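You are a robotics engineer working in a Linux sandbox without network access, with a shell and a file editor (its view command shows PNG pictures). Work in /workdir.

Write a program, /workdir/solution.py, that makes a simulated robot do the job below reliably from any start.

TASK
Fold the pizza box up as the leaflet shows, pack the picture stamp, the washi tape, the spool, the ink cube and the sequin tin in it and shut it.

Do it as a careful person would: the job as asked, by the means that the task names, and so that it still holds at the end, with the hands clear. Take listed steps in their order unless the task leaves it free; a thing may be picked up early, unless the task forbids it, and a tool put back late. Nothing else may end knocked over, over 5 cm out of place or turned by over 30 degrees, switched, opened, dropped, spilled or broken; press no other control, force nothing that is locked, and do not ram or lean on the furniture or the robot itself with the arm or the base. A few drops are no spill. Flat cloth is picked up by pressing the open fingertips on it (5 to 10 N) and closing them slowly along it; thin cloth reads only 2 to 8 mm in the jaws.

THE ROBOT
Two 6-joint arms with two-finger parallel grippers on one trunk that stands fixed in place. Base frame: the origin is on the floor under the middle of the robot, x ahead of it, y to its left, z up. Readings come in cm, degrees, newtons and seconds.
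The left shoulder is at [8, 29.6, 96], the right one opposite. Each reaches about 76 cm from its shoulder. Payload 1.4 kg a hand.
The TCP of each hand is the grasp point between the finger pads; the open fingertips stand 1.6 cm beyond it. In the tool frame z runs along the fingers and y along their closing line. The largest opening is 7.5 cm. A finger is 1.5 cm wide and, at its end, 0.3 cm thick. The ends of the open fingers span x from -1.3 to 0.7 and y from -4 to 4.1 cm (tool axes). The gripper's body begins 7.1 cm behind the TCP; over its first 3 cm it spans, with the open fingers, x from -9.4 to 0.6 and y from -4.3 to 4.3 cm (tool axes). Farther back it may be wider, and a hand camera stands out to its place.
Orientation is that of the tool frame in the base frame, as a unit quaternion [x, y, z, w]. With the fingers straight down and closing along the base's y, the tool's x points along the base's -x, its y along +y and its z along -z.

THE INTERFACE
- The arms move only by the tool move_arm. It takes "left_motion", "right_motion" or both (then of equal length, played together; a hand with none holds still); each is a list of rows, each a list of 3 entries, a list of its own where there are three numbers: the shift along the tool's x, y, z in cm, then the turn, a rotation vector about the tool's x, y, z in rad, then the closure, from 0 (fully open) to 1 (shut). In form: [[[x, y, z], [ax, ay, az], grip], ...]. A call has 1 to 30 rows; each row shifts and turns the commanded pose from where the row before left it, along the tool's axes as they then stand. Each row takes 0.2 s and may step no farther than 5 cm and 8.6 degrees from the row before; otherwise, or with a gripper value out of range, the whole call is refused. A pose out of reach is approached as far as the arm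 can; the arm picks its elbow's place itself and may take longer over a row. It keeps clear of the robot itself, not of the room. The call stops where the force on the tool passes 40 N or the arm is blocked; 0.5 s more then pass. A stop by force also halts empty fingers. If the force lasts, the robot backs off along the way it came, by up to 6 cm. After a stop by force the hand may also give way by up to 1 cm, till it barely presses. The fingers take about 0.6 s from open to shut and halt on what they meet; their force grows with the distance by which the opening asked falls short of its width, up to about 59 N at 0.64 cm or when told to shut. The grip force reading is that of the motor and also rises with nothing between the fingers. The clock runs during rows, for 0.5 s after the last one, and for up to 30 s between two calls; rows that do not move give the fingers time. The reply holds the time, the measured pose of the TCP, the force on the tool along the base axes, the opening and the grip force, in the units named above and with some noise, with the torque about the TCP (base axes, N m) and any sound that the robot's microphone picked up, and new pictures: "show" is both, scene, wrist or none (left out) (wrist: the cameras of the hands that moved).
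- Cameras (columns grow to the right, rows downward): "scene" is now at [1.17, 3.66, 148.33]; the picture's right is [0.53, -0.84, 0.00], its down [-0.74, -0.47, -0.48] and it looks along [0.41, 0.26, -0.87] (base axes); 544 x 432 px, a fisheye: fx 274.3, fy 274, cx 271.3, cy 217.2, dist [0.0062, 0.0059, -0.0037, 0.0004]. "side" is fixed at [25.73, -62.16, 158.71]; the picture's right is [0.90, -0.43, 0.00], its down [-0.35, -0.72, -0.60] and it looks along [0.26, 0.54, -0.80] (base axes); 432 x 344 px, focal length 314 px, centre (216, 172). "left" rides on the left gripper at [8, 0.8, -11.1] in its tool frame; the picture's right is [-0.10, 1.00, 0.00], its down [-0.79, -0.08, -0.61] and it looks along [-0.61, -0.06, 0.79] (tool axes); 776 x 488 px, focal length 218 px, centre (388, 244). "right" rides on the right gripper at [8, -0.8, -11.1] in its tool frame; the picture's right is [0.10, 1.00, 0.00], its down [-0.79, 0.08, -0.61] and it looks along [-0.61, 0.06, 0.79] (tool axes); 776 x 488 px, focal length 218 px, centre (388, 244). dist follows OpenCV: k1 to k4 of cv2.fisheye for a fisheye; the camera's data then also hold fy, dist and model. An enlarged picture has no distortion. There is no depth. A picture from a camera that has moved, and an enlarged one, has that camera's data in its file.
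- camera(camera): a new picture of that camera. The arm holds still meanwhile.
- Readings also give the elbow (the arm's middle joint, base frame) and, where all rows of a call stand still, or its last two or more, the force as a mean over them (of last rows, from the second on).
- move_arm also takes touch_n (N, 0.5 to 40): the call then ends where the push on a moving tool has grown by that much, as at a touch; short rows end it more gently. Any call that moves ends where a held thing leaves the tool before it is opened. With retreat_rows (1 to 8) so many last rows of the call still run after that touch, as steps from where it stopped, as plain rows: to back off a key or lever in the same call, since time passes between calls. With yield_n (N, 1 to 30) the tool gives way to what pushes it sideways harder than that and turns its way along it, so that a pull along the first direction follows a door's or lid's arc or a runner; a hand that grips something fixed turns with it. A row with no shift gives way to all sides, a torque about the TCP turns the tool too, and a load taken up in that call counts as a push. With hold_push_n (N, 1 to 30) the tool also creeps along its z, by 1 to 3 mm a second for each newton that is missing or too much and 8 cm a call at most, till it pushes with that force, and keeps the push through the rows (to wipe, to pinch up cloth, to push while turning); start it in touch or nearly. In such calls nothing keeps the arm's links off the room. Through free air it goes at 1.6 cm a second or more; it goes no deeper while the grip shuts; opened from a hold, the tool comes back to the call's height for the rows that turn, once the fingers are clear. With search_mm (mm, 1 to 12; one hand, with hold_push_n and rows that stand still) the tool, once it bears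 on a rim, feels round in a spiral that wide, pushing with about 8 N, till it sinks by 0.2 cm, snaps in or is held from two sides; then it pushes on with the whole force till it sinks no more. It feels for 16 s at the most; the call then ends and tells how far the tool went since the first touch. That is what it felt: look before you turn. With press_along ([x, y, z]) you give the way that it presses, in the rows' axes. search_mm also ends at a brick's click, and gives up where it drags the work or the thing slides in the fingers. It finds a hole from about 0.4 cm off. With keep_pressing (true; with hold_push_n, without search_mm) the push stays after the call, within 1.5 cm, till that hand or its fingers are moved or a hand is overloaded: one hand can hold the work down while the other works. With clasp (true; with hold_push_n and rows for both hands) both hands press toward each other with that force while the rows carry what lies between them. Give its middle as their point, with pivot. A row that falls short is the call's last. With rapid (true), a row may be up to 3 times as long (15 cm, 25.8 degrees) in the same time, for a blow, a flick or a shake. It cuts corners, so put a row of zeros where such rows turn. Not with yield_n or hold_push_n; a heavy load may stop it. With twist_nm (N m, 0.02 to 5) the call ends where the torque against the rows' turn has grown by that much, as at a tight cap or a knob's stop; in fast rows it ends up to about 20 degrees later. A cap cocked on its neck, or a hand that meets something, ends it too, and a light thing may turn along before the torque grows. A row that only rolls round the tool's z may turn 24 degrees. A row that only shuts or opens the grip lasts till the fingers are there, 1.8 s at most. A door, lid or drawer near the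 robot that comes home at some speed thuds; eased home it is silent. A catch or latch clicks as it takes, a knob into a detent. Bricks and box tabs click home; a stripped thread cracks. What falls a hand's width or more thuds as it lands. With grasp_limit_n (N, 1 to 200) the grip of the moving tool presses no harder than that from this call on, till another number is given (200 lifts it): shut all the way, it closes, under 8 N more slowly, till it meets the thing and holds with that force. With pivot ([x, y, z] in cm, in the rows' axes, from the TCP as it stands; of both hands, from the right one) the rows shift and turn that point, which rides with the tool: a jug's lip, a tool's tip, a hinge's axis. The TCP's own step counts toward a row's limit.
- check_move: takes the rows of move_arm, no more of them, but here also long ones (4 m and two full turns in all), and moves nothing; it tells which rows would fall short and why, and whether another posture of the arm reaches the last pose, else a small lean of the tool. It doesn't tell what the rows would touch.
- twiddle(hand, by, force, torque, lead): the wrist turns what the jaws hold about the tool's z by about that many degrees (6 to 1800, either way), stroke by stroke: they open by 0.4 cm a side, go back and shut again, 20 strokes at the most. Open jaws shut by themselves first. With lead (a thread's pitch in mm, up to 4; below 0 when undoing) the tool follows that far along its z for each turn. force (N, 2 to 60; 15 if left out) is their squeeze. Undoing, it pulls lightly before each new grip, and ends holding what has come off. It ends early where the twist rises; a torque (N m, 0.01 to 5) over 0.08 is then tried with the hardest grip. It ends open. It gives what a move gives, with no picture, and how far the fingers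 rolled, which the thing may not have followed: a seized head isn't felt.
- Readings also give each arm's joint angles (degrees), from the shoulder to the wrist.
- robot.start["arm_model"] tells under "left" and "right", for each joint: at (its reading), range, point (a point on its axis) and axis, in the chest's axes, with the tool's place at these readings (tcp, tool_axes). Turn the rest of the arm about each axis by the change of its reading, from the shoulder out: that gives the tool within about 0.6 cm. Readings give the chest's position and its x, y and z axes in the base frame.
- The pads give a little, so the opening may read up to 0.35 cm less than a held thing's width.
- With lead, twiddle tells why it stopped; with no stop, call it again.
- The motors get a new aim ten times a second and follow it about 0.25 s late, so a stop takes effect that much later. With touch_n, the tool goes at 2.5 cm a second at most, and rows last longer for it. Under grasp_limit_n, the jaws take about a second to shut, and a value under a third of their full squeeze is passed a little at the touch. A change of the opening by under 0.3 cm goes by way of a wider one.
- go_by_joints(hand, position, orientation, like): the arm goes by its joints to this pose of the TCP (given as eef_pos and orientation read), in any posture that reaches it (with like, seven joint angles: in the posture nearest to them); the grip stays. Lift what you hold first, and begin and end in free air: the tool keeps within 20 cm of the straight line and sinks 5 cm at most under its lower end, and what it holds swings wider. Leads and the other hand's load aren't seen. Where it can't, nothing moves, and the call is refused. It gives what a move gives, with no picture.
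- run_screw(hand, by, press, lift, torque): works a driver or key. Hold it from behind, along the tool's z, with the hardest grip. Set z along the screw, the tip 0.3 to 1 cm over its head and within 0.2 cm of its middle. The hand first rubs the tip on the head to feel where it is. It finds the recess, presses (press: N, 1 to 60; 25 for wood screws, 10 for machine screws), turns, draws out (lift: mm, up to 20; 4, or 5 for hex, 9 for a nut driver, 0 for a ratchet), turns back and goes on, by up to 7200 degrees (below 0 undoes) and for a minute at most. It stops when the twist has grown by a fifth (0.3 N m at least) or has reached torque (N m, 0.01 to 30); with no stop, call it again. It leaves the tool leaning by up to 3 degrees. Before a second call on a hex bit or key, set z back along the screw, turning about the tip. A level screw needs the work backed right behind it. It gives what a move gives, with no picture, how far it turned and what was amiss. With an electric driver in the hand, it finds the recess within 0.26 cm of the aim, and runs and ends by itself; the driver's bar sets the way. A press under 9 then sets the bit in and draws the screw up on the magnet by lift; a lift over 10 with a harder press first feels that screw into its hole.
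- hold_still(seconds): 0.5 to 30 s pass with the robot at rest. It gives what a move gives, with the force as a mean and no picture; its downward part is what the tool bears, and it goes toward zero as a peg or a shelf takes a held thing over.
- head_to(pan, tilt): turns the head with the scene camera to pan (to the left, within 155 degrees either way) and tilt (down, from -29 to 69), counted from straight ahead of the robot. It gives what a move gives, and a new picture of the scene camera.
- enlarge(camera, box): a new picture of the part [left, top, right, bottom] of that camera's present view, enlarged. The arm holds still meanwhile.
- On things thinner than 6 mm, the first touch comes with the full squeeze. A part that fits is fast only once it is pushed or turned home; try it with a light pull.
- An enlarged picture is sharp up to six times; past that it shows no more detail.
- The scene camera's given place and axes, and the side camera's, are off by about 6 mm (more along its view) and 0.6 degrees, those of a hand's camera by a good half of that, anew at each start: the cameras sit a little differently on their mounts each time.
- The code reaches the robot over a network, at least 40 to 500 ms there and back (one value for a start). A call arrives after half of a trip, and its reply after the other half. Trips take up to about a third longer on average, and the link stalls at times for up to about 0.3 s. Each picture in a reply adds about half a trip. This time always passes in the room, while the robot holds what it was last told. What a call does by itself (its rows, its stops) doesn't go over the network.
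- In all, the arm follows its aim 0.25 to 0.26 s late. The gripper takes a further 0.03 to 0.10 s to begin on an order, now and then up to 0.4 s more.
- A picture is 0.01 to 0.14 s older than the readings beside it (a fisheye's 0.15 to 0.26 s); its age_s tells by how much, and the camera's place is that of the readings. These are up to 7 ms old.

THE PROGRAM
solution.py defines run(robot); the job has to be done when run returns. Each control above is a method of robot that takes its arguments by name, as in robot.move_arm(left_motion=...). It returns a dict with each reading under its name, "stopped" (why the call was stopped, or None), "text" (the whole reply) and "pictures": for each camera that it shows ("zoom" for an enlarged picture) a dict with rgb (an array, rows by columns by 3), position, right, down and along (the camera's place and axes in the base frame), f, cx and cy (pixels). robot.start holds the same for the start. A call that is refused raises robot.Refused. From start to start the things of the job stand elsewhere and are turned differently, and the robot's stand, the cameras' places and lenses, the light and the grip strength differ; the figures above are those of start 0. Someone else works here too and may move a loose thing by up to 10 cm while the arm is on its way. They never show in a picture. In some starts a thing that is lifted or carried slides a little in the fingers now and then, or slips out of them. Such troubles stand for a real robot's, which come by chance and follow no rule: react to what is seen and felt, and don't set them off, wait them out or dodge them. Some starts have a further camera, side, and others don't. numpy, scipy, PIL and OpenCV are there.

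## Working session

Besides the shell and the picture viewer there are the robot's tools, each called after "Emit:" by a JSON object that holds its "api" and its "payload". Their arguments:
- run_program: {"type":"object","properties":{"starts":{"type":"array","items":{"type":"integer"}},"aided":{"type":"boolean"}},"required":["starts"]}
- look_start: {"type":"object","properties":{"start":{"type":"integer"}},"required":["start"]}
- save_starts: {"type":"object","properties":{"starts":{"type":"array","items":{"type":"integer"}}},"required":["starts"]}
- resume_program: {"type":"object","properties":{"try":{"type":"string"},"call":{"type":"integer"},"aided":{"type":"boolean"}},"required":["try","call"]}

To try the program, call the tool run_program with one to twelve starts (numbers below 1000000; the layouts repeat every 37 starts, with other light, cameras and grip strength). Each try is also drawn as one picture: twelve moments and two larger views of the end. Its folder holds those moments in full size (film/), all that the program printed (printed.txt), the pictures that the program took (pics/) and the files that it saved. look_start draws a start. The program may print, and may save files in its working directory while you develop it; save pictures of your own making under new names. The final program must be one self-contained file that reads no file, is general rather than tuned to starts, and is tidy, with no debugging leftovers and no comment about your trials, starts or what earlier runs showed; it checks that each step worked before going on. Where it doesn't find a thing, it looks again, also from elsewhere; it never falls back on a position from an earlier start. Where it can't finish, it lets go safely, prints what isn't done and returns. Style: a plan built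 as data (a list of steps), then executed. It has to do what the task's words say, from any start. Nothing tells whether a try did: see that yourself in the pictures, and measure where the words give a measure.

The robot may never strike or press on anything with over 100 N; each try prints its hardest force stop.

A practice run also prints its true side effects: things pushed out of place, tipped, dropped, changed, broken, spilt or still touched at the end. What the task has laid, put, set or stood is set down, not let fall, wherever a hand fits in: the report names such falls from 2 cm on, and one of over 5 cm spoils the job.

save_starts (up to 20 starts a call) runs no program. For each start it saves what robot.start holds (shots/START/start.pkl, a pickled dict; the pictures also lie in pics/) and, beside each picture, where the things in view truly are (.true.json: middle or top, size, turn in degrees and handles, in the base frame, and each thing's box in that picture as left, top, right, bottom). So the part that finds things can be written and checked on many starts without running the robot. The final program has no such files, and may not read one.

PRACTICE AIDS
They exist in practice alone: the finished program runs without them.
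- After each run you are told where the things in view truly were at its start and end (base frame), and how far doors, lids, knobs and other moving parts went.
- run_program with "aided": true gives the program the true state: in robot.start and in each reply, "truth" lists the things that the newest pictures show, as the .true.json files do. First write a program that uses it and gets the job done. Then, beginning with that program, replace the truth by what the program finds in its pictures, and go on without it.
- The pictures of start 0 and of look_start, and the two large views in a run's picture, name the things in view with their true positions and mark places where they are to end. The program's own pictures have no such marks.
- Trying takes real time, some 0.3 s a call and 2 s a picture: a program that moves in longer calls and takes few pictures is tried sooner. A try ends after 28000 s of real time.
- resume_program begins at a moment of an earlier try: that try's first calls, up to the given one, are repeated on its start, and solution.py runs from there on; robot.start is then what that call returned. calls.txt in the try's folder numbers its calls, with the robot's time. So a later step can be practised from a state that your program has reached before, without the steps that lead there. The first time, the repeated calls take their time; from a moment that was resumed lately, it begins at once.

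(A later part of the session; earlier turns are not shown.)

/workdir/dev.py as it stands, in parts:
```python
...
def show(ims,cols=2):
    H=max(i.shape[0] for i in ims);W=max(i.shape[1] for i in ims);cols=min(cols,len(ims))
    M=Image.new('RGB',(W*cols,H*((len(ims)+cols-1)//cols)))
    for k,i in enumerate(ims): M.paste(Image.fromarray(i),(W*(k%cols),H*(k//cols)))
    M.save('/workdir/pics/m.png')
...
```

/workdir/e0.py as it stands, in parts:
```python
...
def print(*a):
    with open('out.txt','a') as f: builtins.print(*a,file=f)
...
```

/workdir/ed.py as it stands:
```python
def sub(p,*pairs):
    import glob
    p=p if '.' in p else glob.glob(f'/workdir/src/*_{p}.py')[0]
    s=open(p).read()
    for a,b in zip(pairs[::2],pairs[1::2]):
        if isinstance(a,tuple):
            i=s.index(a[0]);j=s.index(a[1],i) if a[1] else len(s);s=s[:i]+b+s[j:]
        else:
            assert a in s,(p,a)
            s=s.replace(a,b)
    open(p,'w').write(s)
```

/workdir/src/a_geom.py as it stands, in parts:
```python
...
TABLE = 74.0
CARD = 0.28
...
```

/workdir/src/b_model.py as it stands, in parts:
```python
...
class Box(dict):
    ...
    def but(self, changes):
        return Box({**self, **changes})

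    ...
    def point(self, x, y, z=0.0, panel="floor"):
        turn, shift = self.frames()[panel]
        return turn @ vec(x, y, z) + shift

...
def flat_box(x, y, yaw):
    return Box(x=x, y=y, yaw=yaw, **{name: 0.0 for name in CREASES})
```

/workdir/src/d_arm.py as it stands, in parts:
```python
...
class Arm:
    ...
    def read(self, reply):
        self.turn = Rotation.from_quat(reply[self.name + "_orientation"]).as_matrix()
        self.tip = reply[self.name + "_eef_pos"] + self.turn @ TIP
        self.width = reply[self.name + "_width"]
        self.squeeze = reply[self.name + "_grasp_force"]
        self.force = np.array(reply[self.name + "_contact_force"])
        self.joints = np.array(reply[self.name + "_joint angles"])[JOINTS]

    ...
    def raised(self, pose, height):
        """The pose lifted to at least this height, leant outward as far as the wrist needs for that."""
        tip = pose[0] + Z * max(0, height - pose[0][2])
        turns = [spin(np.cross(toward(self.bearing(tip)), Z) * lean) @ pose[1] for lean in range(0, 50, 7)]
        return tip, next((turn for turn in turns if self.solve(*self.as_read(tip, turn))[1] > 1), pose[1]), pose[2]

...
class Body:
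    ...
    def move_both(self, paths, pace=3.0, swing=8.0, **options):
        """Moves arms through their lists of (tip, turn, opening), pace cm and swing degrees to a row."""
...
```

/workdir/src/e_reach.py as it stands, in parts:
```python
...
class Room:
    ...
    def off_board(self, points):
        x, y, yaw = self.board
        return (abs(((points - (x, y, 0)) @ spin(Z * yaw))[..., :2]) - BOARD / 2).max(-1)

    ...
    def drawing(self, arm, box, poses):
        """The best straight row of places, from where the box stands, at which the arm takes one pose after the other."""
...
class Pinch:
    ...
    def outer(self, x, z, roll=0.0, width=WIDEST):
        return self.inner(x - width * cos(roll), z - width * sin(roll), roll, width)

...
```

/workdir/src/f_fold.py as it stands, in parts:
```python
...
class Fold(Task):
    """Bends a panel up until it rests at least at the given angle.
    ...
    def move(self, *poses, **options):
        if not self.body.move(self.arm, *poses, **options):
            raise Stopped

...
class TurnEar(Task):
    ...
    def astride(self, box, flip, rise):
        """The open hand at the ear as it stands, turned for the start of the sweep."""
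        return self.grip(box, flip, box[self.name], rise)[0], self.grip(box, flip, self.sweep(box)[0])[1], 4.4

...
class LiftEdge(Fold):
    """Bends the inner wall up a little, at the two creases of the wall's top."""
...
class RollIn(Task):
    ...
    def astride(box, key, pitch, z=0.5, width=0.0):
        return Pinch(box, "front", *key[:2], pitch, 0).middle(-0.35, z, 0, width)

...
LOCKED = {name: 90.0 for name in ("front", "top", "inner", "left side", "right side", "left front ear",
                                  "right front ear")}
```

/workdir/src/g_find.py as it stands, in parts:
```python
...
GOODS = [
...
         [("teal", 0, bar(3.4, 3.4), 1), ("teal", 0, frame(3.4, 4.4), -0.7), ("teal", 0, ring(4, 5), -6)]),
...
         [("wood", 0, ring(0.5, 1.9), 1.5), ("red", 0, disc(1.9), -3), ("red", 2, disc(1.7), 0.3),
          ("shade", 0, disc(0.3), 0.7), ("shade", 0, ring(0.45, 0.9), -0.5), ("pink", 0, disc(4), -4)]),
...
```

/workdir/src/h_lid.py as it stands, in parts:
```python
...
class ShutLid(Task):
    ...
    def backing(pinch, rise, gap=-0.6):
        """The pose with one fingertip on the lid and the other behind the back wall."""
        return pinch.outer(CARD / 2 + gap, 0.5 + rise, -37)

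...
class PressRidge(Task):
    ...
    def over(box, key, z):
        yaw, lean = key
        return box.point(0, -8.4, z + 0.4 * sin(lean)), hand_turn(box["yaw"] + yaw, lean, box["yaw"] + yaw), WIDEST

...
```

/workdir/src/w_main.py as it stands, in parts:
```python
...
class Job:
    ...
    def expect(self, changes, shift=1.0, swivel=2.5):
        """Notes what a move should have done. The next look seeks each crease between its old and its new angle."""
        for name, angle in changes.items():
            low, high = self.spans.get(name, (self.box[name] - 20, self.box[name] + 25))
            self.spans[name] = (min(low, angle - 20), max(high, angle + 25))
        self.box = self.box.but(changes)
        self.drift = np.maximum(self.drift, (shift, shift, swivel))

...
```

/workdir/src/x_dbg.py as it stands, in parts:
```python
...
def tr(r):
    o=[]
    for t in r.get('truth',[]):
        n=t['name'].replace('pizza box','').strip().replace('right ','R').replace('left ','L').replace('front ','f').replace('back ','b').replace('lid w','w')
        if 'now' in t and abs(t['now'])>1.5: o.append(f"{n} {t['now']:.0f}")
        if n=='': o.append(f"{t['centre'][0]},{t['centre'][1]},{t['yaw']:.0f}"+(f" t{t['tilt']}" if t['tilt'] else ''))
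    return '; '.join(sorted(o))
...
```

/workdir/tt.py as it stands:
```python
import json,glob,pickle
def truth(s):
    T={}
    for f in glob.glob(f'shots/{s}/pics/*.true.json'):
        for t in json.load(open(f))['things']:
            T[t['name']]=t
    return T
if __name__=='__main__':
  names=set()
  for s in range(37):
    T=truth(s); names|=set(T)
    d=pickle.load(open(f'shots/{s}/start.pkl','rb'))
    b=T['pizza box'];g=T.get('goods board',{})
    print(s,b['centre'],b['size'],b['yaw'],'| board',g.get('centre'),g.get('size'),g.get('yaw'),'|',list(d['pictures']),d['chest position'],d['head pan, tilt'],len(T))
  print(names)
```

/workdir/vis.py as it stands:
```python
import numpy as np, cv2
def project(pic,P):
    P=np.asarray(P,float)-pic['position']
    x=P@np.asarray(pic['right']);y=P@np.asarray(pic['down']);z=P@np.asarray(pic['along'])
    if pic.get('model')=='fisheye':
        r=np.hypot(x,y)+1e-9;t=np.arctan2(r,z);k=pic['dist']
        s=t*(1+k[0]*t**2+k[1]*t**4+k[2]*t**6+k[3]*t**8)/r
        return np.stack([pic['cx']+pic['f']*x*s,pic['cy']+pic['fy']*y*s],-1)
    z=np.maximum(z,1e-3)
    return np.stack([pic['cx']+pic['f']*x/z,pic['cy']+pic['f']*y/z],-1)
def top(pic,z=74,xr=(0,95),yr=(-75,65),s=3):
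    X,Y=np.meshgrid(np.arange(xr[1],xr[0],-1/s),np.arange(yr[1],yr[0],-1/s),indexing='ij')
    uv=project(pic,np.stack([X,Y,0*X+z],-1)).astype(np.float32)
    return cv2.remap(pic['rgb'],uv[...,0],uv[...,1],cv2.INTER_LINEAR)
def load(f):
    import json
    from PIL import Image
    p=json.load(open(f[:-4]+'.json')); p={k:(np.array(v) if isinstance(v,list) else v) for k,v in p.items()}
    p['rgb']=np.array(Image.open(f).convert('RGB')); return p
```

View /workdir/pics/m.png

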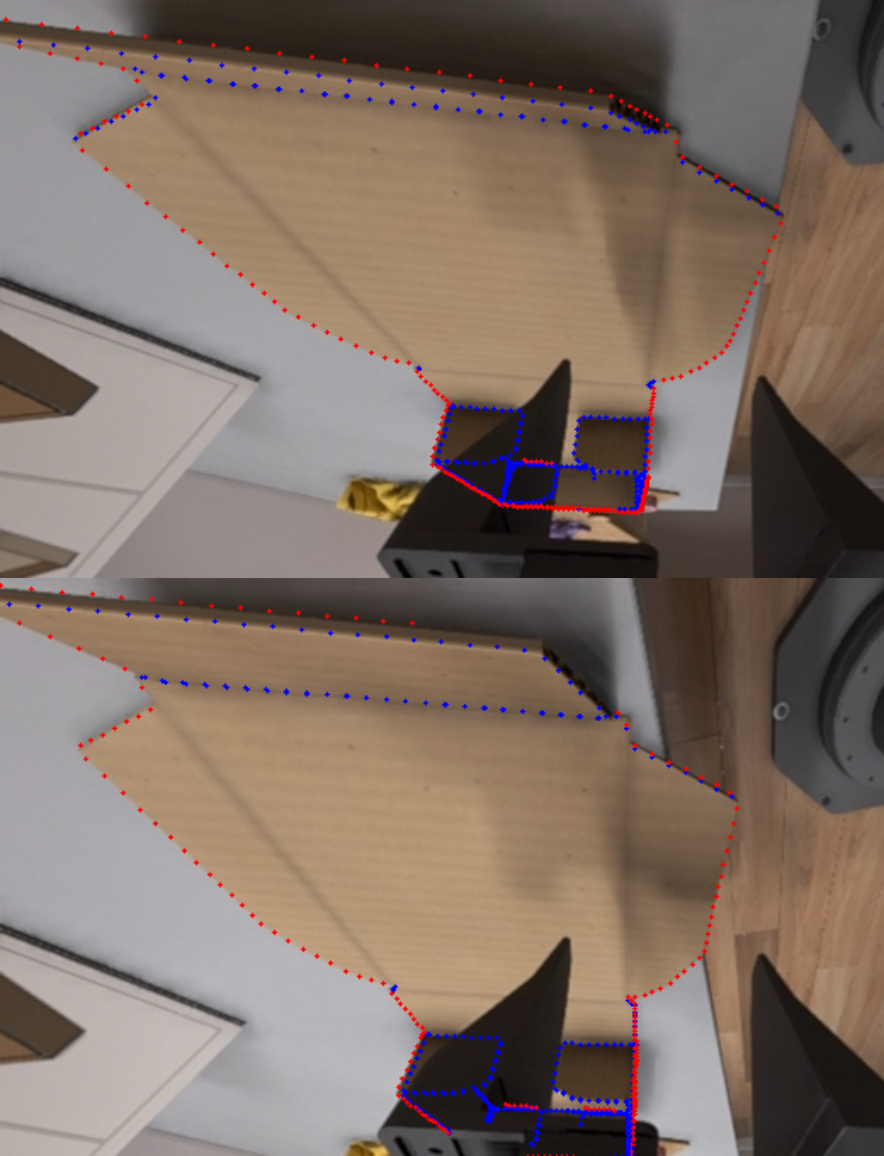

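```bash
cd /workdir && ls runs/093_start35/pics | grep -E "^(94|95|96|97)[0-9]_.*png" | tr '\n' ' '; python3 - <<'EOF'
from dev import *
import glob
exec(open('src/x_dbg.py').read())
L=pickle.load(open(f'/workdir/runs/093_start35/log.pkl','rb'))
for i in (776,777,778,779): print(i,L[i][0]['clock'],tr(L[i][0]))
print([l.strip() for l in open('runs/093_start35/calls.txt') if 'camera' in l and 2000<float(l.split()[1])<2050])
F=[f for f in sorted(glob.glob('runs/093_start35/pics/9[4-6]?_left.png'))];print(F)
show([np.array(Image.open(f))[:400,110:670] for f in F[:6]],3)
EOF
```

```text
940_right.png 943_left.png 948_left.png 949_left.png 954_left.png 955_left.png 957_left.png 963_left.png 964_left.png 969_left.png 970_left.png 972_left.png 977_left.png 978_left.png 776 2007.7 40.1,-16.3,-172; Lbear 92; Lfear 90; Rbear 92; Rfear 90; bwall 91; fwall 90; inner wall 95; lid 51; wall top 84
777 2020.5 41.2,-15.2,-169; Lbear 106; Lfear 90; Rbear 107; Rfear 90; bwall 91; fwall 90; inner wall 95; lid 50; wall top 84
778 2021.9 41.3,-14.8,-168; Lbear 106; Rbear 107; Rwing 95; bwall 91; fwall 90; inner wall 95; lid 50; lid flap 63; wall top 84
779 2028.1 41.4,-14.6,-168; Lbear 106; Lside 89; Lwing 90; Rbear 106; Rside 89; Rwing 95; bwall 91; lid 50; lid flap 63
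['950 2007.8 s camera', '953 2022.0 s camera', '957 2033.9 s camera', '960 2047.7 s camera']
['runs/093_start35/pics/943_left.png', 'runs/093_start35/pics/948_left.png', 'runs/093_start35/pics/949_left.png', 'runs/093_start35/pics/954_left.png', 'runs/093_start35/pics/955_left.png', 'runs/093_start35/pics/957_left.png', 'runs/093_start35/pics/963_left.png', 'runs/093_start35/pics/964_left.png', 'runs/093_start35/pics/969_left.png']
```

View /workdir/pics/m.png

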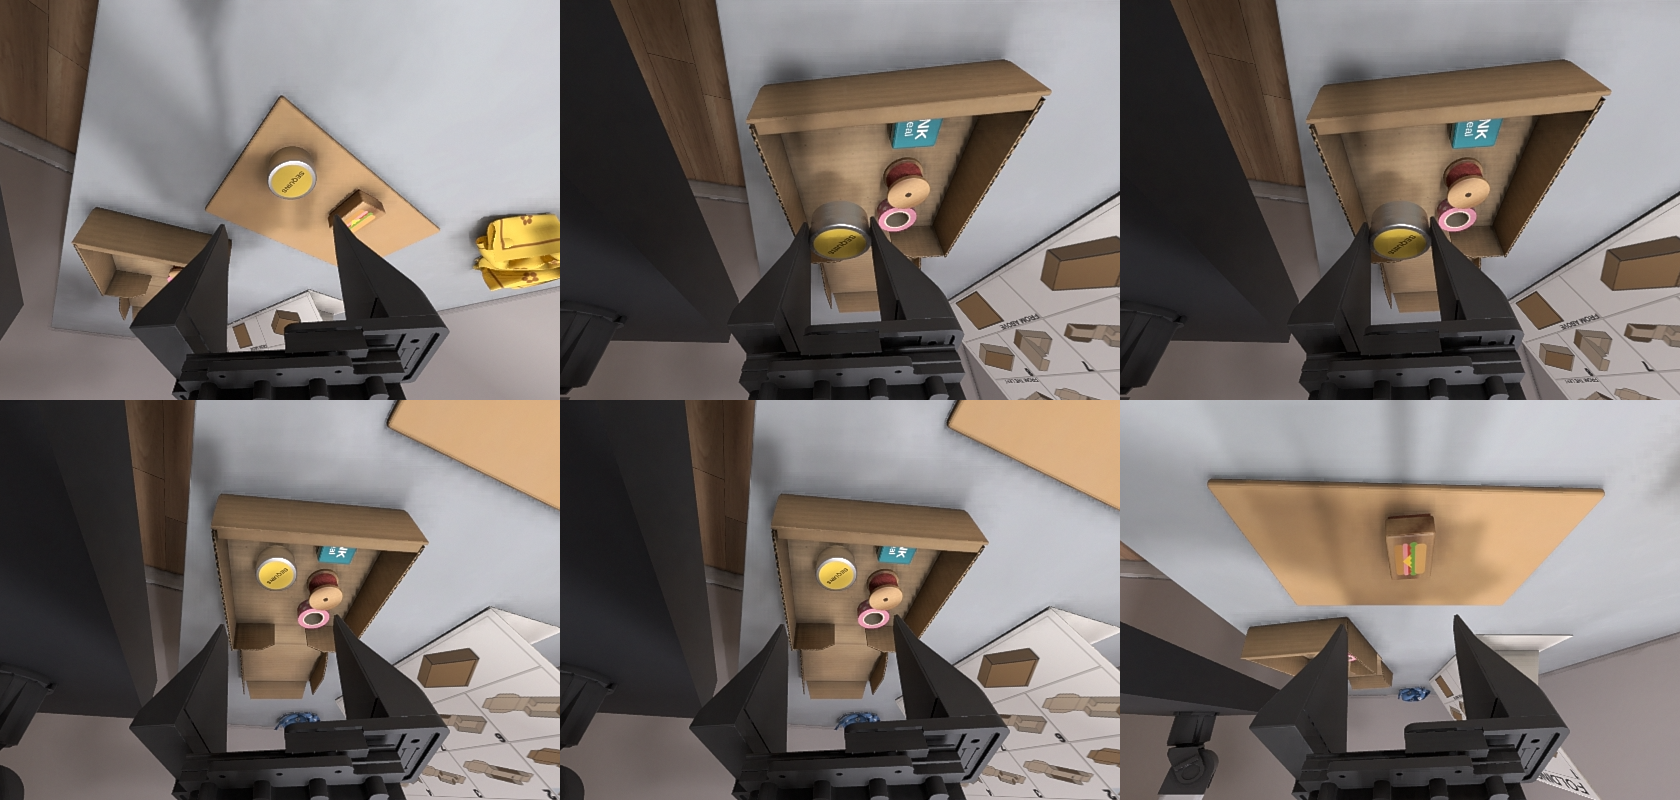

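```bash
cd /workdir && python3 - <<'EOF'
from dev import *
import glob
F=sorted(glob.glob('runs/093_start35/pics/*_[lr]*.png'),key=lambda f:int(f.split('/')[-1].split('_')[0]))
U=[]
for f in F[-40:]:
    a=np.array(Image.open(f))
    if not U or abs(a.astype(int)-U[-1][1]).mean()>3: U.append((f,a))
print([u[0][22:] for u in U[-16:]])
show([u[1][60:380,160:620] for u in [U[-15],U[-14],U[-13],U[-3]]],2)
EOF
```

```text
['1012_right.png', '1017_left.png', '1020_left.png', '1024_left.png', '1027_left.png', '1030_right.png', '1037_left.png', '1041_right.png', '1045_left.png', '1048_left.png', '1052_left.png', '1054_left.png', '1059_left.png', '1064_left.png', '1067_right.png', '1074_right.png']
```

View /workdir/pics/m.png

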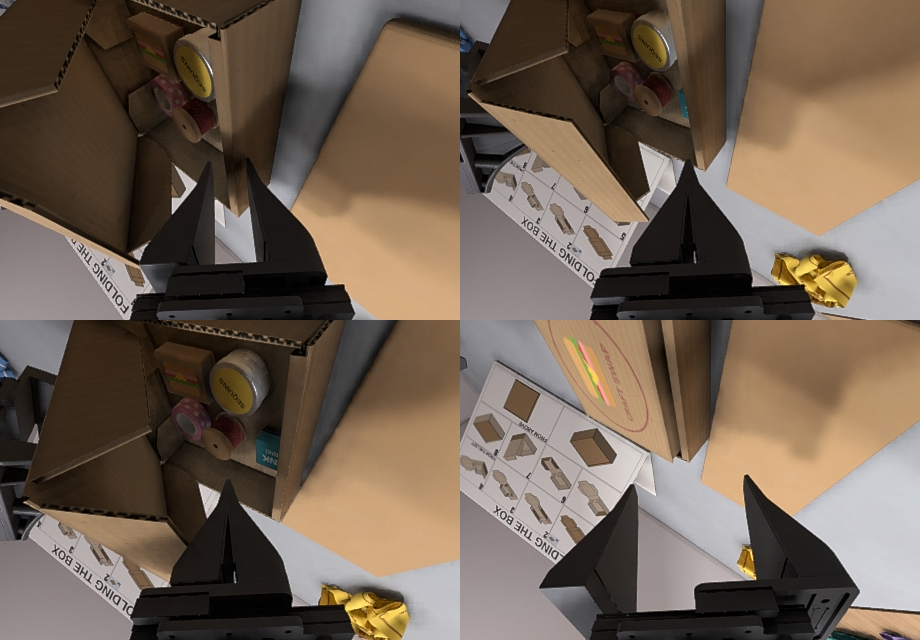

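```bash
cd /workdir && python3 - <<'EOF'
from dev import *
ims=[]
for n,(a,b) in ((1017,(180,50)),(1020,(200,20))):
    im=np.array(Image.open(f'runs/093_start35/pics/{n}_left.png'))[b:b+170,a:a+190]
    ims.append(cv2.resize((255*(im/140.).clip(0,1)**.7).astype(np.uint8),None,fx=3,fy=3,interpolation=cv2.INTER_CUBIC))
show(ims,2)
EOF
python3 bx.py 093_start35 773 780 lid; python3 bx.py 093_start35 795 800 lid;  for s in 0 2 12; do sed -n '/done: raise the back/,$p' runs/093_start$s/out.txt | grep " lid " | cut -c1-110; done
```

```text
 L97 c714/572 t1478 l m0.9 back 90 lid 53 top 97!=88 Lfear 83!=90
 L98 c717/574 t1492 l m0.9 y -9 lid 62 top 97!=88
 L99 c721/577 t1501 l m0.9 lid 73 flap 89 top 97!=88 Rfear 83!=90
 L101 c730/584 t1518 l m0.8 lid 88 top 97!=88 flap 99!=91 Rfear 83!=90
 L102 c735/588 t1541 l m0.8 lid 92 flap 90 top 96!=88 Lfear 83!=90 Rfear 83!=90
 L104 c744/595 t1574 r m1.0 lid 89 top 96!=89 flap 93!=85 Lfear 82!=90 Rfear 83!=90
 L95 c738/608 t1770 l m0.9 back 89 lid 52 top 93!=86
 L96 c741/610 t1785 l m0.9 lid 62 top 93!=85
 L97 c745/613 t1795 l m0.9 lid 71 flap 83 top 93!=85
 L99 c749/615 t1806 l m0.9 lid 75 flap 102 top 93!=85
 L100 c754/619 t1815 l m0.9 lid 82 top 93!=85 flap 100!=91
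 L102 c762/625 t1852 l m0.9 top 93!=85 lid 85!=92 Rfear 97!=90
 L103 c769/631 t1874 l m0.9 Rfear 97!=90 lid 85!=92
 L86 c659/536 t1302 l m0.9 top 92 back 90 lid 54 Lfear 96!=90
 L87 c662/538 t1314 l m0.9 y 0 lid 63
 L88 c666/541 t1322 l m0.9 lid 71 flap 90 Rfear 96!=90
 L90 c678/551 t1339 l m0.9 lid 86 flap 94 Rfear 97!=90
 L92 c686/557 t1371 l m0.9 lid 82 flap 79 flap 79!=85 Rfear 97!=90 Lfear 96!=90 lid 82!=95
 L93 c692/562 t1389 l m0.9 flap 78!=85 Lfear 96!=90 Rfear 97!=90 lid 83!=95Traceback (most recent call last):
  File "/workdir/bx.py", line 4, in <module>
    run,a,b=sys.argv[1:4];L=pickle.load(open(f'runs/{run}/log.pkl','rb'));D=pickle.load(open(f'runs/{run}/data.pkl','rb'))
                                                                                        ~~~~^^^^^^^^^^^^^^^^^^^^^^^^^^^^^
FileNotFoundError: [Errno 2] No such file or directory: 'runs/093_start35/data.pkl'
Traceback (most recent call last):
  File "/workdir/bx.py", line 4, in <module>
    run,a,b=sys.argv[1:4];L=pickle.load(open(f'runs/{run}/log.pkl','rb'));D=pickle.load(open(f'runs/{run}/data.pkl','rb'))
                                                                                        ~~~~^^^^^^^^^^^^^^^^^^^^^^^^^^^^^
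FileNotFoundError: [Errno 2] No such file or directory: 'runs/093_start35/data.pkl'
```

View /workdir/pics/m.png

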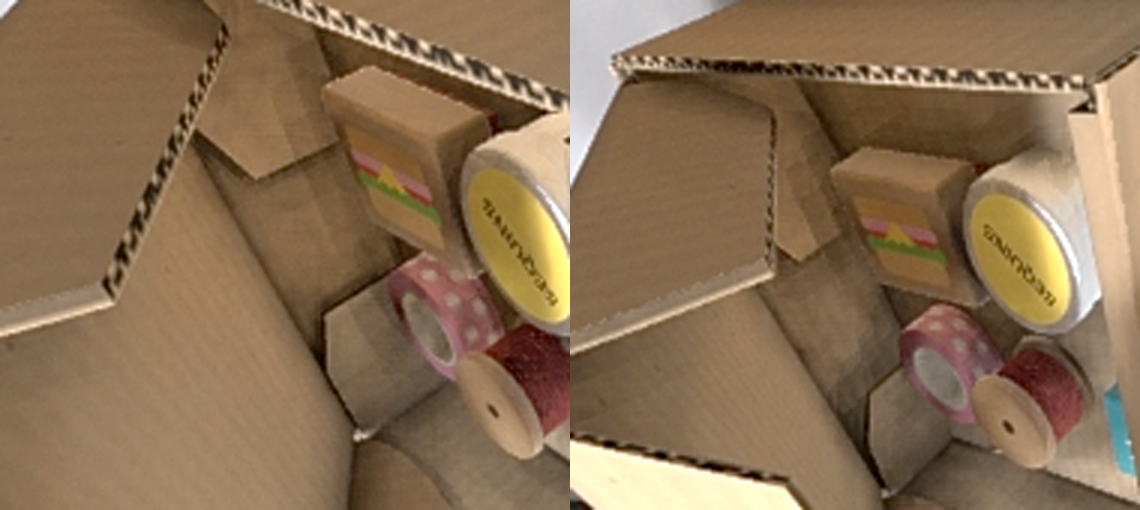

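```bash
cd /workdir && cat > p.py <<'EOF'
from ed import sub
sub('lid','''        move(arm, self.backing(back, 11, 0.5), self.backing(back, 3.4, 0.5), pace=0.6)''',
'''        move(arm, *(self.backing(back, *at) for at in ((11, 0.5), (6, 1.4), (3.6, 1.4), (3.4, 0.5))), pace=0.6)''',
'''        body.move_both({arm: [self.backing(back, rise - 0.3)], helper: [(tip + 2.5 * front.out + 0.3 * Z, turn, 0)]}, pace=0.5)''',
'''        tip = tip + 2.5 * front.out + 0.3 * Z
        body.move_both({arm: [self.backing(back, rise - 0.3)], helper: [(tip, turn, 0)]}, pace=0.5)''')
sub('main','Fold("flap", 4.18, 47, 90,','Fold("flap", 4.18, 51, 83,')
sub('reach','''        self.barred = set()
''','''        self.goods_height, self.barred = 4, set()
''',
'''        x, y = points[..., 0], points[..., 1]
        return np.min([x[:, :2].min(1) - self.near - 5, self.far - x.max(1), x.min(1) - 15, 68 - abs(y).max(1),
                       self.off_board(points).min(1)], 0)''',
'''        x, y, height = np.moveaxis(points - TABLE * Z, -1, 0)
        from_goods = np.maximum(self.off_board(points) + 1.3 * (height > 2.5), height - self.goods_height)
        return np.min([x[:, :2].min(1) - self.near - 5, self.far - x.max(1), x.min(1) - 15, 68 - abs(y).max(1),
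                       from_goods.min(1)], 0)''',
'''            room = np.minimum(self.far + 0.3 * height - points[..., 0], np.maximum(self.off_board(points), height - 4))''',
'''            from_goods = np.maximum(self.off_board(points), height - self.goods_height)
            room = np.minimum(self.far + 0.3 * height - points[..., 0], from_goods)''')
sub('fold','''        self.lift, self.lifts_due = LiftEdge(), 2''','''        self.lift, self.lifts_due, self.lowest = LiftEdge(), 2, 0.1''',
('''        low = max(-CARD + 0.05, z - 2.2)''','''        first, radius'''),
'''        low = max(self.lowest, z - 2.2)
        if not move(arm, *(pinch.outer(*at, -40, 3.5) for at in ((x + 1, z + 2), (x + 1, low), (x - 1.3, low))), pace=0.7):
            self.lowest += 0.25
            move(arm, pinch.outer(x + 1.5, z + 2, -35, 3.5))
            return job.expect({})
''',
'''        places = job.room.drawing(arm, job.box, poses)''','''        places = job.room.drawing(arm, job.box.but(LOCKED), poses)''',
'''        body.move(arm, *[self.astride(box, key, -10, width=2.4)] * 3, self.astride(box, key, 0, 8, 3),
                  pace=1.5, swing=4, grasp_limit_n=200)''',
'''        loose = self.astride(box, key, -10, width=2.4)
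        body.move(arm, *[loose] * 3, arm.raised(loose, TABLE + 8.5), pace=1.5, swing=4, grasp_limit_n=200)''',
'''for angle in (55, 150))]''','''for angle in (55, 150, 175))]''')
sub('lid','''[self.over(box, key, z) for z in (12, 5)]''','''[self.over(box, key, z) for z in (12, 5, 0.8)]''')
EOF
python3 p.py; sed -n 60,162p src/g_pack.py; grep -h -A3 overhang runs/093_start{0,2,12}/out.txt | grep -E "overhang|74.3" | paste - - | cut -c1-100
```

```text
        foot, lies = job.goods[self.name]
        others = [rim(good, *job.goods[good.name]) for good in GOODS if good is not self.good]
        points, options = np.vstack([raised_edges(job.box), *others]), []
        for yaw, tilt in product(lies + key[0] - 90 + np.arange(0, 360, min(180, self.good.symmetry) or 15), (0, 6, 12)):
            poses = [self.grip(foot, yaw, min(43, key[1] + tilt), self.width(key[0]) + 1.5, rise) for rise in (0, 7.5)]
            margin = min(arm.solve(*arm.as_read(*pose[:2]))[1] for pose in poses)
            if margin > 0:
                cost = 0.05 * abs(wrap(yaw - arm.bearing(foot))) + 0.7 * tilt + 2 * clashes(points, poses[0])
                options.append((min(margin, 8) - cost, yaw, min(43, key[1] + tilt)))
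        return max(options)[1:] if options else None

    def neighbours(self):
        """The rims of the things that are packed already, for a box at the origin."""
        return [rim(good, vec(*self.job.packed[good.name], TABLE + CARD), 90) for good in GOODS
                if good.name in self.job.packed]

    def slot(self):
        """The thing's place in the box, moved a little where a neighbour has come to lie too near."""
        def merit(slot):
            own = rim(self.good, vec(*slot, 0), 90)[:, None, :2]
            gaps = [np.linalg.norm(own - other[:, :2], axis=-1).min() for other in self.neighbours()]
            return min([1.0, *gaps]) - 0.3 * np.linalg.norm(slot - self.good.slot)
        return max((self.good.slot + vec(0, shift) for shift in np.linspace(-0.6, 0.6, 7)), key=merit)

    def ways(self, box):
        points, slot, ways = np.vstack([raised_edges(box), *self.neighbours()]), box.point(*self.slot(), CARD), []
        for key in product(range(0, 360, 90 if self.good.symmetry else 30), (5, 18, 26, 32)):
            poses = [self.grip(slot, *key, self.width(key[0]) + 0.9, rise) for rise in (8, 4, 0)]
            if not any(clashes(points, pose) for pose in poses):
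                arms = [arm.name for arm in self.job.body.arms if self.pick_turn(arm, key)]
                ways.append(Way(key, poses, 0.2 * abs(key[1] - 18) + 3 * abs(cos(key[0])), None, arms))
        return ways

    def approach(self, job, arm, way, rest):
        job.park(job.other(arm))

    def pick(self, arm, key):
        """Follows the thing until it lies still under the hand, and lifts it. Tells whether it is held."""
        job, move = self.job, self.job.body.move
        for _ in range(5):
            foot, turn = job.goods[self.name][0], self.pick_turn(arm, key)
            if not turn:
                return False
            job.go(arm, self.grip(foot, *turn, WIDEST, 7))
            if not self.spot(job.picture(arm), foot, 14):
                self.seek()
            elif np.linalg.norm(job.goods[self.name][0] - foot) < 1.5 and self.pick_turn(arm, key):
                break
        else:
            return False
        (foot, lies), (yaw, lean) = job.goods[self.name], turn
        if self.good.symmetry:
            yaw += (lies - yaw + 45) % 90 - 45
        opening = self.width(key[0]) + (1.2 if job.in_box(foot) else 2.4)
        down = move(arm, *(self.grip(foot, yaw, lean, opening, rise) for rise in (4, 0, 0)), pace=1)
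        if down:
            move(arm, *[self.grip(foot, yaw, lean, 0)] * 8, grasp_limit_n=16)
        held = down and self.holds(arm, key)
        move(arm, *(self.grip(foot, yaw, lean, 0 if held else opening, rise) for rise in (0, 0, 0, 7.5)), pace=1.5)
        return held

    def holds(self, arm, key):
        return abs(arm.width - self.width(key[0]) + 0.1) < 0.5

    def overhang(self, arm, yaw, lean):
        """How far along the fingers' width the held thing is seen to sit from where it should."""
        foot = arm.true(arm.tip, arm.turn)[0] - self.grip(np.zeros(3), yaw, lean, 0)[0]
        found = find_good(self.job.picture(arm), self.good, foot, 0, lambda _: foot[2])
        ahead = (found[0] - foot) @ toward(yaw) if found and np.linalg.norm(found[0] - foot) < 2 else 0
        return ahead * toward(yaw)

    def attempt(self, job, arm, key):
        def at_slot(width, rise):
            return self.grip(job.box.point(*slot, CARD) - off, job.box["yaw"] + key[0], key[1], width, rise)

        if not (self.pick(arm, key) and self.holds(arm, key)):
            return
        slot, off = self.slot(), np.zeros(3)
        job.go(arm, at_slot(0, 8))
        job.expect({}, 0.5, 1)
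        job.look(arm)
        off = self.overhang(arm, job.box["yaw"] + key[0], key[1])
        job.go(arm, at_slot(0, 7))
        if self.holds(arm, key):
            move, opening = job.body.move, arm.width + 1
            move(arm, at_slot(0, 1), at_slot(0, 0.4), *[at_slot(0, 0)] * 3, pace=1)
            move(arm, *[at_slot(opening, 0)] * 5, at_slot(opening, 8), pace=1.2)
            job.goods[self.name] = (job.box.point(*slot, CARD), job.box["yaw"] + 90)

    def check(self, job, arm, way):
        for aside in (0, 50, -50):
            job.go(arm, arm.pointing(job.goods[self.name][0], aside))
            if job.in_box(job.goods[self.name][0]):
                job.look(arm)
            if self.spot(job.picture(arm), job.goods[self.name][0], 10):
                break
        else:
            self.seek()
        place = job.box.local(job.goods[self.name][0])[:2]
        if np.linalg.norm(place - self.slot()) < 1.2:
            job.packed[self.name] = place


 overhang -1.22	 spot 579 ink cube [44.1 -7.5 74.3] [ 0.6 -0.5]
 spot 581 ink cube [44.  -7.5 74.3] [ 0.5 -0.5]	 overhang -1.11
 spot 593 ink cube [44.  -7.2 74.3] [ 0.6 -0.9]	 spot 595 ink cube [44.4 -6.  74.3] [1.  0.3]
 overhang -1.55	 spot 607 ink cube [43.9 -6.2 74.3] [ 0.6 -0.5]
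 spot 609 ink cube [44.  -6.  74.3] [ 0.7 -0.3]	 overhang -1.18
 spot 621 ink cube [43.6 -5.5 74.3] [0.2 0.1]	 overhang -1.05
 spot 635 spool [ 45.  -10.9  74.3] [0.2 0. ]	 spot 637 spool [ 45.  -10.8  74.3] [0.2 0.1]
 overhang -0.23	 spot 649 spool [44.9 -9.8 74.3] [0.2 0. ]
 overhang 0.1	 spot 664 washi tape [ 45.8 -15.4  74.3] [ 0.4 -0. ]
 overhang 0.8	 spot 678 sequin tin [37.6 -7.9 74.3] [0.5 0.3]
 overhang 0.03	 spot 694 picture stamp [ 39.1 -14.4  74.3] [0.4 0. ]
 overhang -0.55	 spot 660 ink cube [47.6  7.1 74.3] [-1.   0.3]
 overhang 0.41	 spot 676 spool [47.7  2.7 74.3] [-0.7  0.2]
 overhang 0.04	 spot 690 washi tape [47.7 -2.1 74.3] [-0.6  0.2]
 overhang 0.34	 spot 704 sequin tin [41.7  5.7 74.3] [-0.9 -0. ]
 overhang -0.05	 spot 718 picture stamp [41.8 -0.1 74.3] [-0.8  0.1]
 overhang -0.47	 spot 571 ink cube [48.2  2.6 74.3] [0.2 0.5]
 overhang 0.18	 spot 587 spool [47.9 -1.9 74.3] [0.4 0.2]
 overhang -0.1	 spot 603 washi tape [46.7 -6.6 74.3] [0.1 0.2]
 overhang 0.18	 spot 617 sequin tin [42.4  2.3 74.3] [0.3 0.1]
 overhang 0.21	 spot 633 picture stamp [41.2 -3.1 74.3] [0.2 0.2]
```

```bash
cd /workdir && sed -n 1,59p src/g_pack.py; sed -n 60,127p src/g_find.py; cat > t13.py <<'EOF'
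from dev import *
import glob,sys
for run in sorted(glob.glob(f'runs/{sys.argv[1]}_start*')):
    try: P=pickle.load(open(run+'/pics.pkl','rb'));D=pickle.load(open(run+'/data.pkl','rb'))
    except Exception: continue
    lines=open(run+'/out.txt').read().split('\n');oh=None;o=[]
    for l in lines:
        if l.startswith(' overhang'): oh=float(l.split()[1])
        elif l.startswith(' spot') and oh is not None:
            n=int(l.split()[1]);p=next(p for p in P if p['n']==n and p['call']=='spot');T=p['truth']
            d=[d for d in D if d['n']<n-4][-1];ax=-d['turn'][:,0]*(1,1,0);ax/=np.linalg.norm(ax)
            B=next((t for dd in D if dd['n']>=n-1 for t in dd['truth'] if t['name']=='pizza box'),None)
            if p['good'] in T and B:
                b=flat_box(*B['centre'][:2],B['yaw']);g=next(g for g in GOODS if g.name==p['good'])
                o.append(f"{p['good'][:3]} {oh:.1f}>{(T[p['good']]['centre']-b.point(*g.slot))@ax:.1f}")
            oh=None
    if o: print(run[5:],' | '.join(o))
EOF
python3 t13.py 093
```

```text
# Packing.


def rim(good, foot, yaw):
    """Points around the top of a thing."""
    length, width, height = good.size
    ways = np.array([toward(angle) for angle in range(0, 360, 15)])
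    if good.symmetry:
        ways /= abs(ways).max(1, keepdims=True)
    return foot + (ways * (length / 2, width / 2, 0)) @ spin(-Z * yaw) + height * Z


class Pack(Task):
    """Picks a thing up from above, carries it over the wall and sets it down at its place in the box."""

    attempts = 7

    def __init__(self, good):
        self.good, self.name = good, good.name
        self.job = None

    def prepare(self, job):
        self.job = job
        self.seek()

    def done(self, job):
        return self.name in job.packed

    def spot(self, pic, near, reach):
        found = find_good(pic, self.good, near, reach, self.job.ground)
        if found:
            self.job.goods[self.name] = found
        return found

    def seek(self):
        """Finds the thing with the head camera: where it was, on the board, in the box or between the two."""
        job = self.job
        board, box = vec(*job.room.board[:2], TABLE), job.box.point(0, 0)
        for near in (*job.goods.get(self.name, ())[:1], board, box, (board + box) / 2):
            if self.spot(job.close_up(near), near, 22):
                return
        arm = job.body.left
        for near in (board, box):
            job.go(arm, arm.pointing(near))
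            if self.spot(job.picture(arm), near, 22):
                return
        raise Trouble(f"the {self.name} is not to be seen")

    def width(self, yaw):
        return self.good.size[yaw % 180 == 90]

    @staticmethod
    def grip(foot, yaw, lean, width, rise=0.0):
        tip = foot + toward(yaw) * (sin(lean) - 0.5) + Z * (0.35 + 0.6 * sin(lean) + rise)
        return tip, hand_turn(yaw, lean, yaw), width

    def pick_turn(self, arm, key):
        """The hand's best yaw and lean to take the thing so that it can be set down in a way; None if there are none."""
        job = self.job

def ring(inner, outer):
    return lambda xy: disc(outer)(xy) & ~disc(inner)(xy)


def bar(length, width, y=0.0):
    return lambda xy: (abs(xy - (0, y)) < (length / 2, width / 2)).all(-1)


def frame(inner, outer):
    return lambda xy: bar(outer, outer)(xy) & ~bar(inner, inner)(xy)


# A thing to pack: its size, the turn after which it looks the same (0 if round), its place in the box, the least
# likeness to know it by, and its marks: a colour, a depth below the top, a shape, and a weight for or against it.
Good = namedtuple("Good", "name size symmetry slot least marks")

GOODS = [
    Good("ink cube", (3.4, 3.4, 2.0), 90, (-2.7, -4.8), 0.2,
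         [("teal", 0, bar(3.4, 3.4), 1), ("teal", 0, frame(3.4, 4.4), -0.7), ("teal", 0, ring(4, 5), -6)]),
    Good("spool", (3.8, 3.8, 3.0), 0, (-2.8, -0.3), 0.17,
         [("wood", 0, ring(0.5, 1.9), 1.5), ("red", 0, disc(1.9), -3), ("red", 2, disc(1.7), 0.3),
          ("shade", 0, disc(0.3), 0.7), ("shade", 0, ring(0.45, 0.9), -0.5), ("pink", 0, disc(4), -4)]),
    Good("washi tape", (4.2, 4.2, 1.8), 0, (-2.7, 4.6), 0.2,
         [("pink", 0, ring(1.4, 2.1), 0.8), ("pink", 0, disc(1.3), -1), ("pink", 0, ring(2.2, 2.8), -0.7)]),
    Good("sequin tin", (4.4, 4.4, 2.2), 0, (3.0, -3.0), 0.33,
         [("yellow", 0, disc(1.85), 1), ("yellow", 0, ring(1.9, 2.4), -2), ("yellow", 0, ring(2.5, 4.5), -3),
          ("teal", 0, ring(1.9, 2.6), -6)]),
    Good("picture stamp", (5.0, 3.6, 2.2), 360, (3.0, 3.0), 0.2,
         [("green", 0, bar(3.6, 0.4, 0.12), 0.5), ("green", 0, bar(5.4, 2.4), -1),
          ("salmon", 0, bar(3.6, 0.4, -0.48), 0.5), ("salmon", 0, bar(5.4, 2.4), -1)]),
]


def colours(logs):
    """How much of each colour (0 to 1) shows at each point, measured against the brown of the card nearby."""
    tints = np.stack([logs[..., 0] - logs[..., 1], logs[..., 1] - logs[..., 2], logs[..., 1]], -1)
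    usual = vec(0.25, 0.33, np.median(logs[..., 1]))
    brown = (abs(tints - usual)[..., :2] < 0.18).all(-1)
    red, yellow, light = np.moveaxis(tints - np.median(np.vstack([tints[brown], [usual] * 200]), 0), -1, 0)
    signs = {"teal": [-4 * red - 1.8, 3 * light + 3], "pink": [7 * red, -7 * yellow - 1.3, 4 * light + 2.4],
             "yellow": [6 * yellow - 0.8, 7 * red + 2.8, 4 * light + 1.6], "green": [-5 * red, 5 * yellow],
             "salmon": [7 * red, -7 * yellow], "red": [5 * red - 1, -3 * light - 1.5], "shade": [0.4 - 1.2 * light],
             "wood": [2 - 9 * abs(red), 2 - 8 * abs(yellow), 4 * light + 3]}
    return {name: np.min(values, 0).clip(0, 1) for name, values in signs.items()}


def find_good(pic, good, near, reach, ground):
    """The foot and yaw of a thing within reach of a point; None if it does not show. ground(point) is a height."""
    def share(shape):
        return lambda xy: shape(xy) / shape(xy).sum()

    def merit(shares):
        return np.prod([part.clip(0) ** weight if weight > 0 else np.exp(weight * part)
                        for part, (*_, weight) in zip(shares, good.marks)], 0)

    place, yaws = vec(*near[:2], 0), np.arange(0, good.symmetry or 1, 10)
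    for step, window in ((0.16, reach), (0.07, 1.0)):
        top = ground(place * (1, 1, 0)) + good.size[2]
        maps = {depth: from_above(pic, place - window - 5, place + window + 5, top - depth, step)
                for _, depth, *_ in good.marks}
        shown = {depth: colours(logs) for depth, (_, logs) in maps.items()}
        layers = [(shown[depth][colour], share(shape)) for colour, depth, shape, _ in good.marks]
        score, place = best_cover(maps[0][0], layers, 5, yaws, merit)
        yaws = place[2] + (np.arange(-8, 9, 2) if good.symmetry else yaws)
    return (vec(*place[:2], top - good.size[2]), place[2]) if score > good.least else None


093_start0 ink -1.2>1.5 | ink -1.1>0.7 | ink -1.6>0.3 | ink -1.2>0.7 | spo -1.1>1.7 | spo -0.2>0.6 | was 0.1>1.3 | seq 0.8>-0.2 | pic 0.0>0.3
093_start12 ink -0.5>0.9 | spo 0.2>0.6 | was -0.1>0.5 | seq 0.2>-0.1 | pic 0.2>-0.5
093_start2 ink -0.6>0.4 | spo 0.4>0.2 | was 0.0>0.2 | seq 0.3>-0.1 | pic -0.1>-0.2
093_start5 spo 0.0>-0.2 | was 0.0>-0.4 | seq 0.0>-0.3 | pic -0.3>-0.4 | ink -1.3>1.1
```

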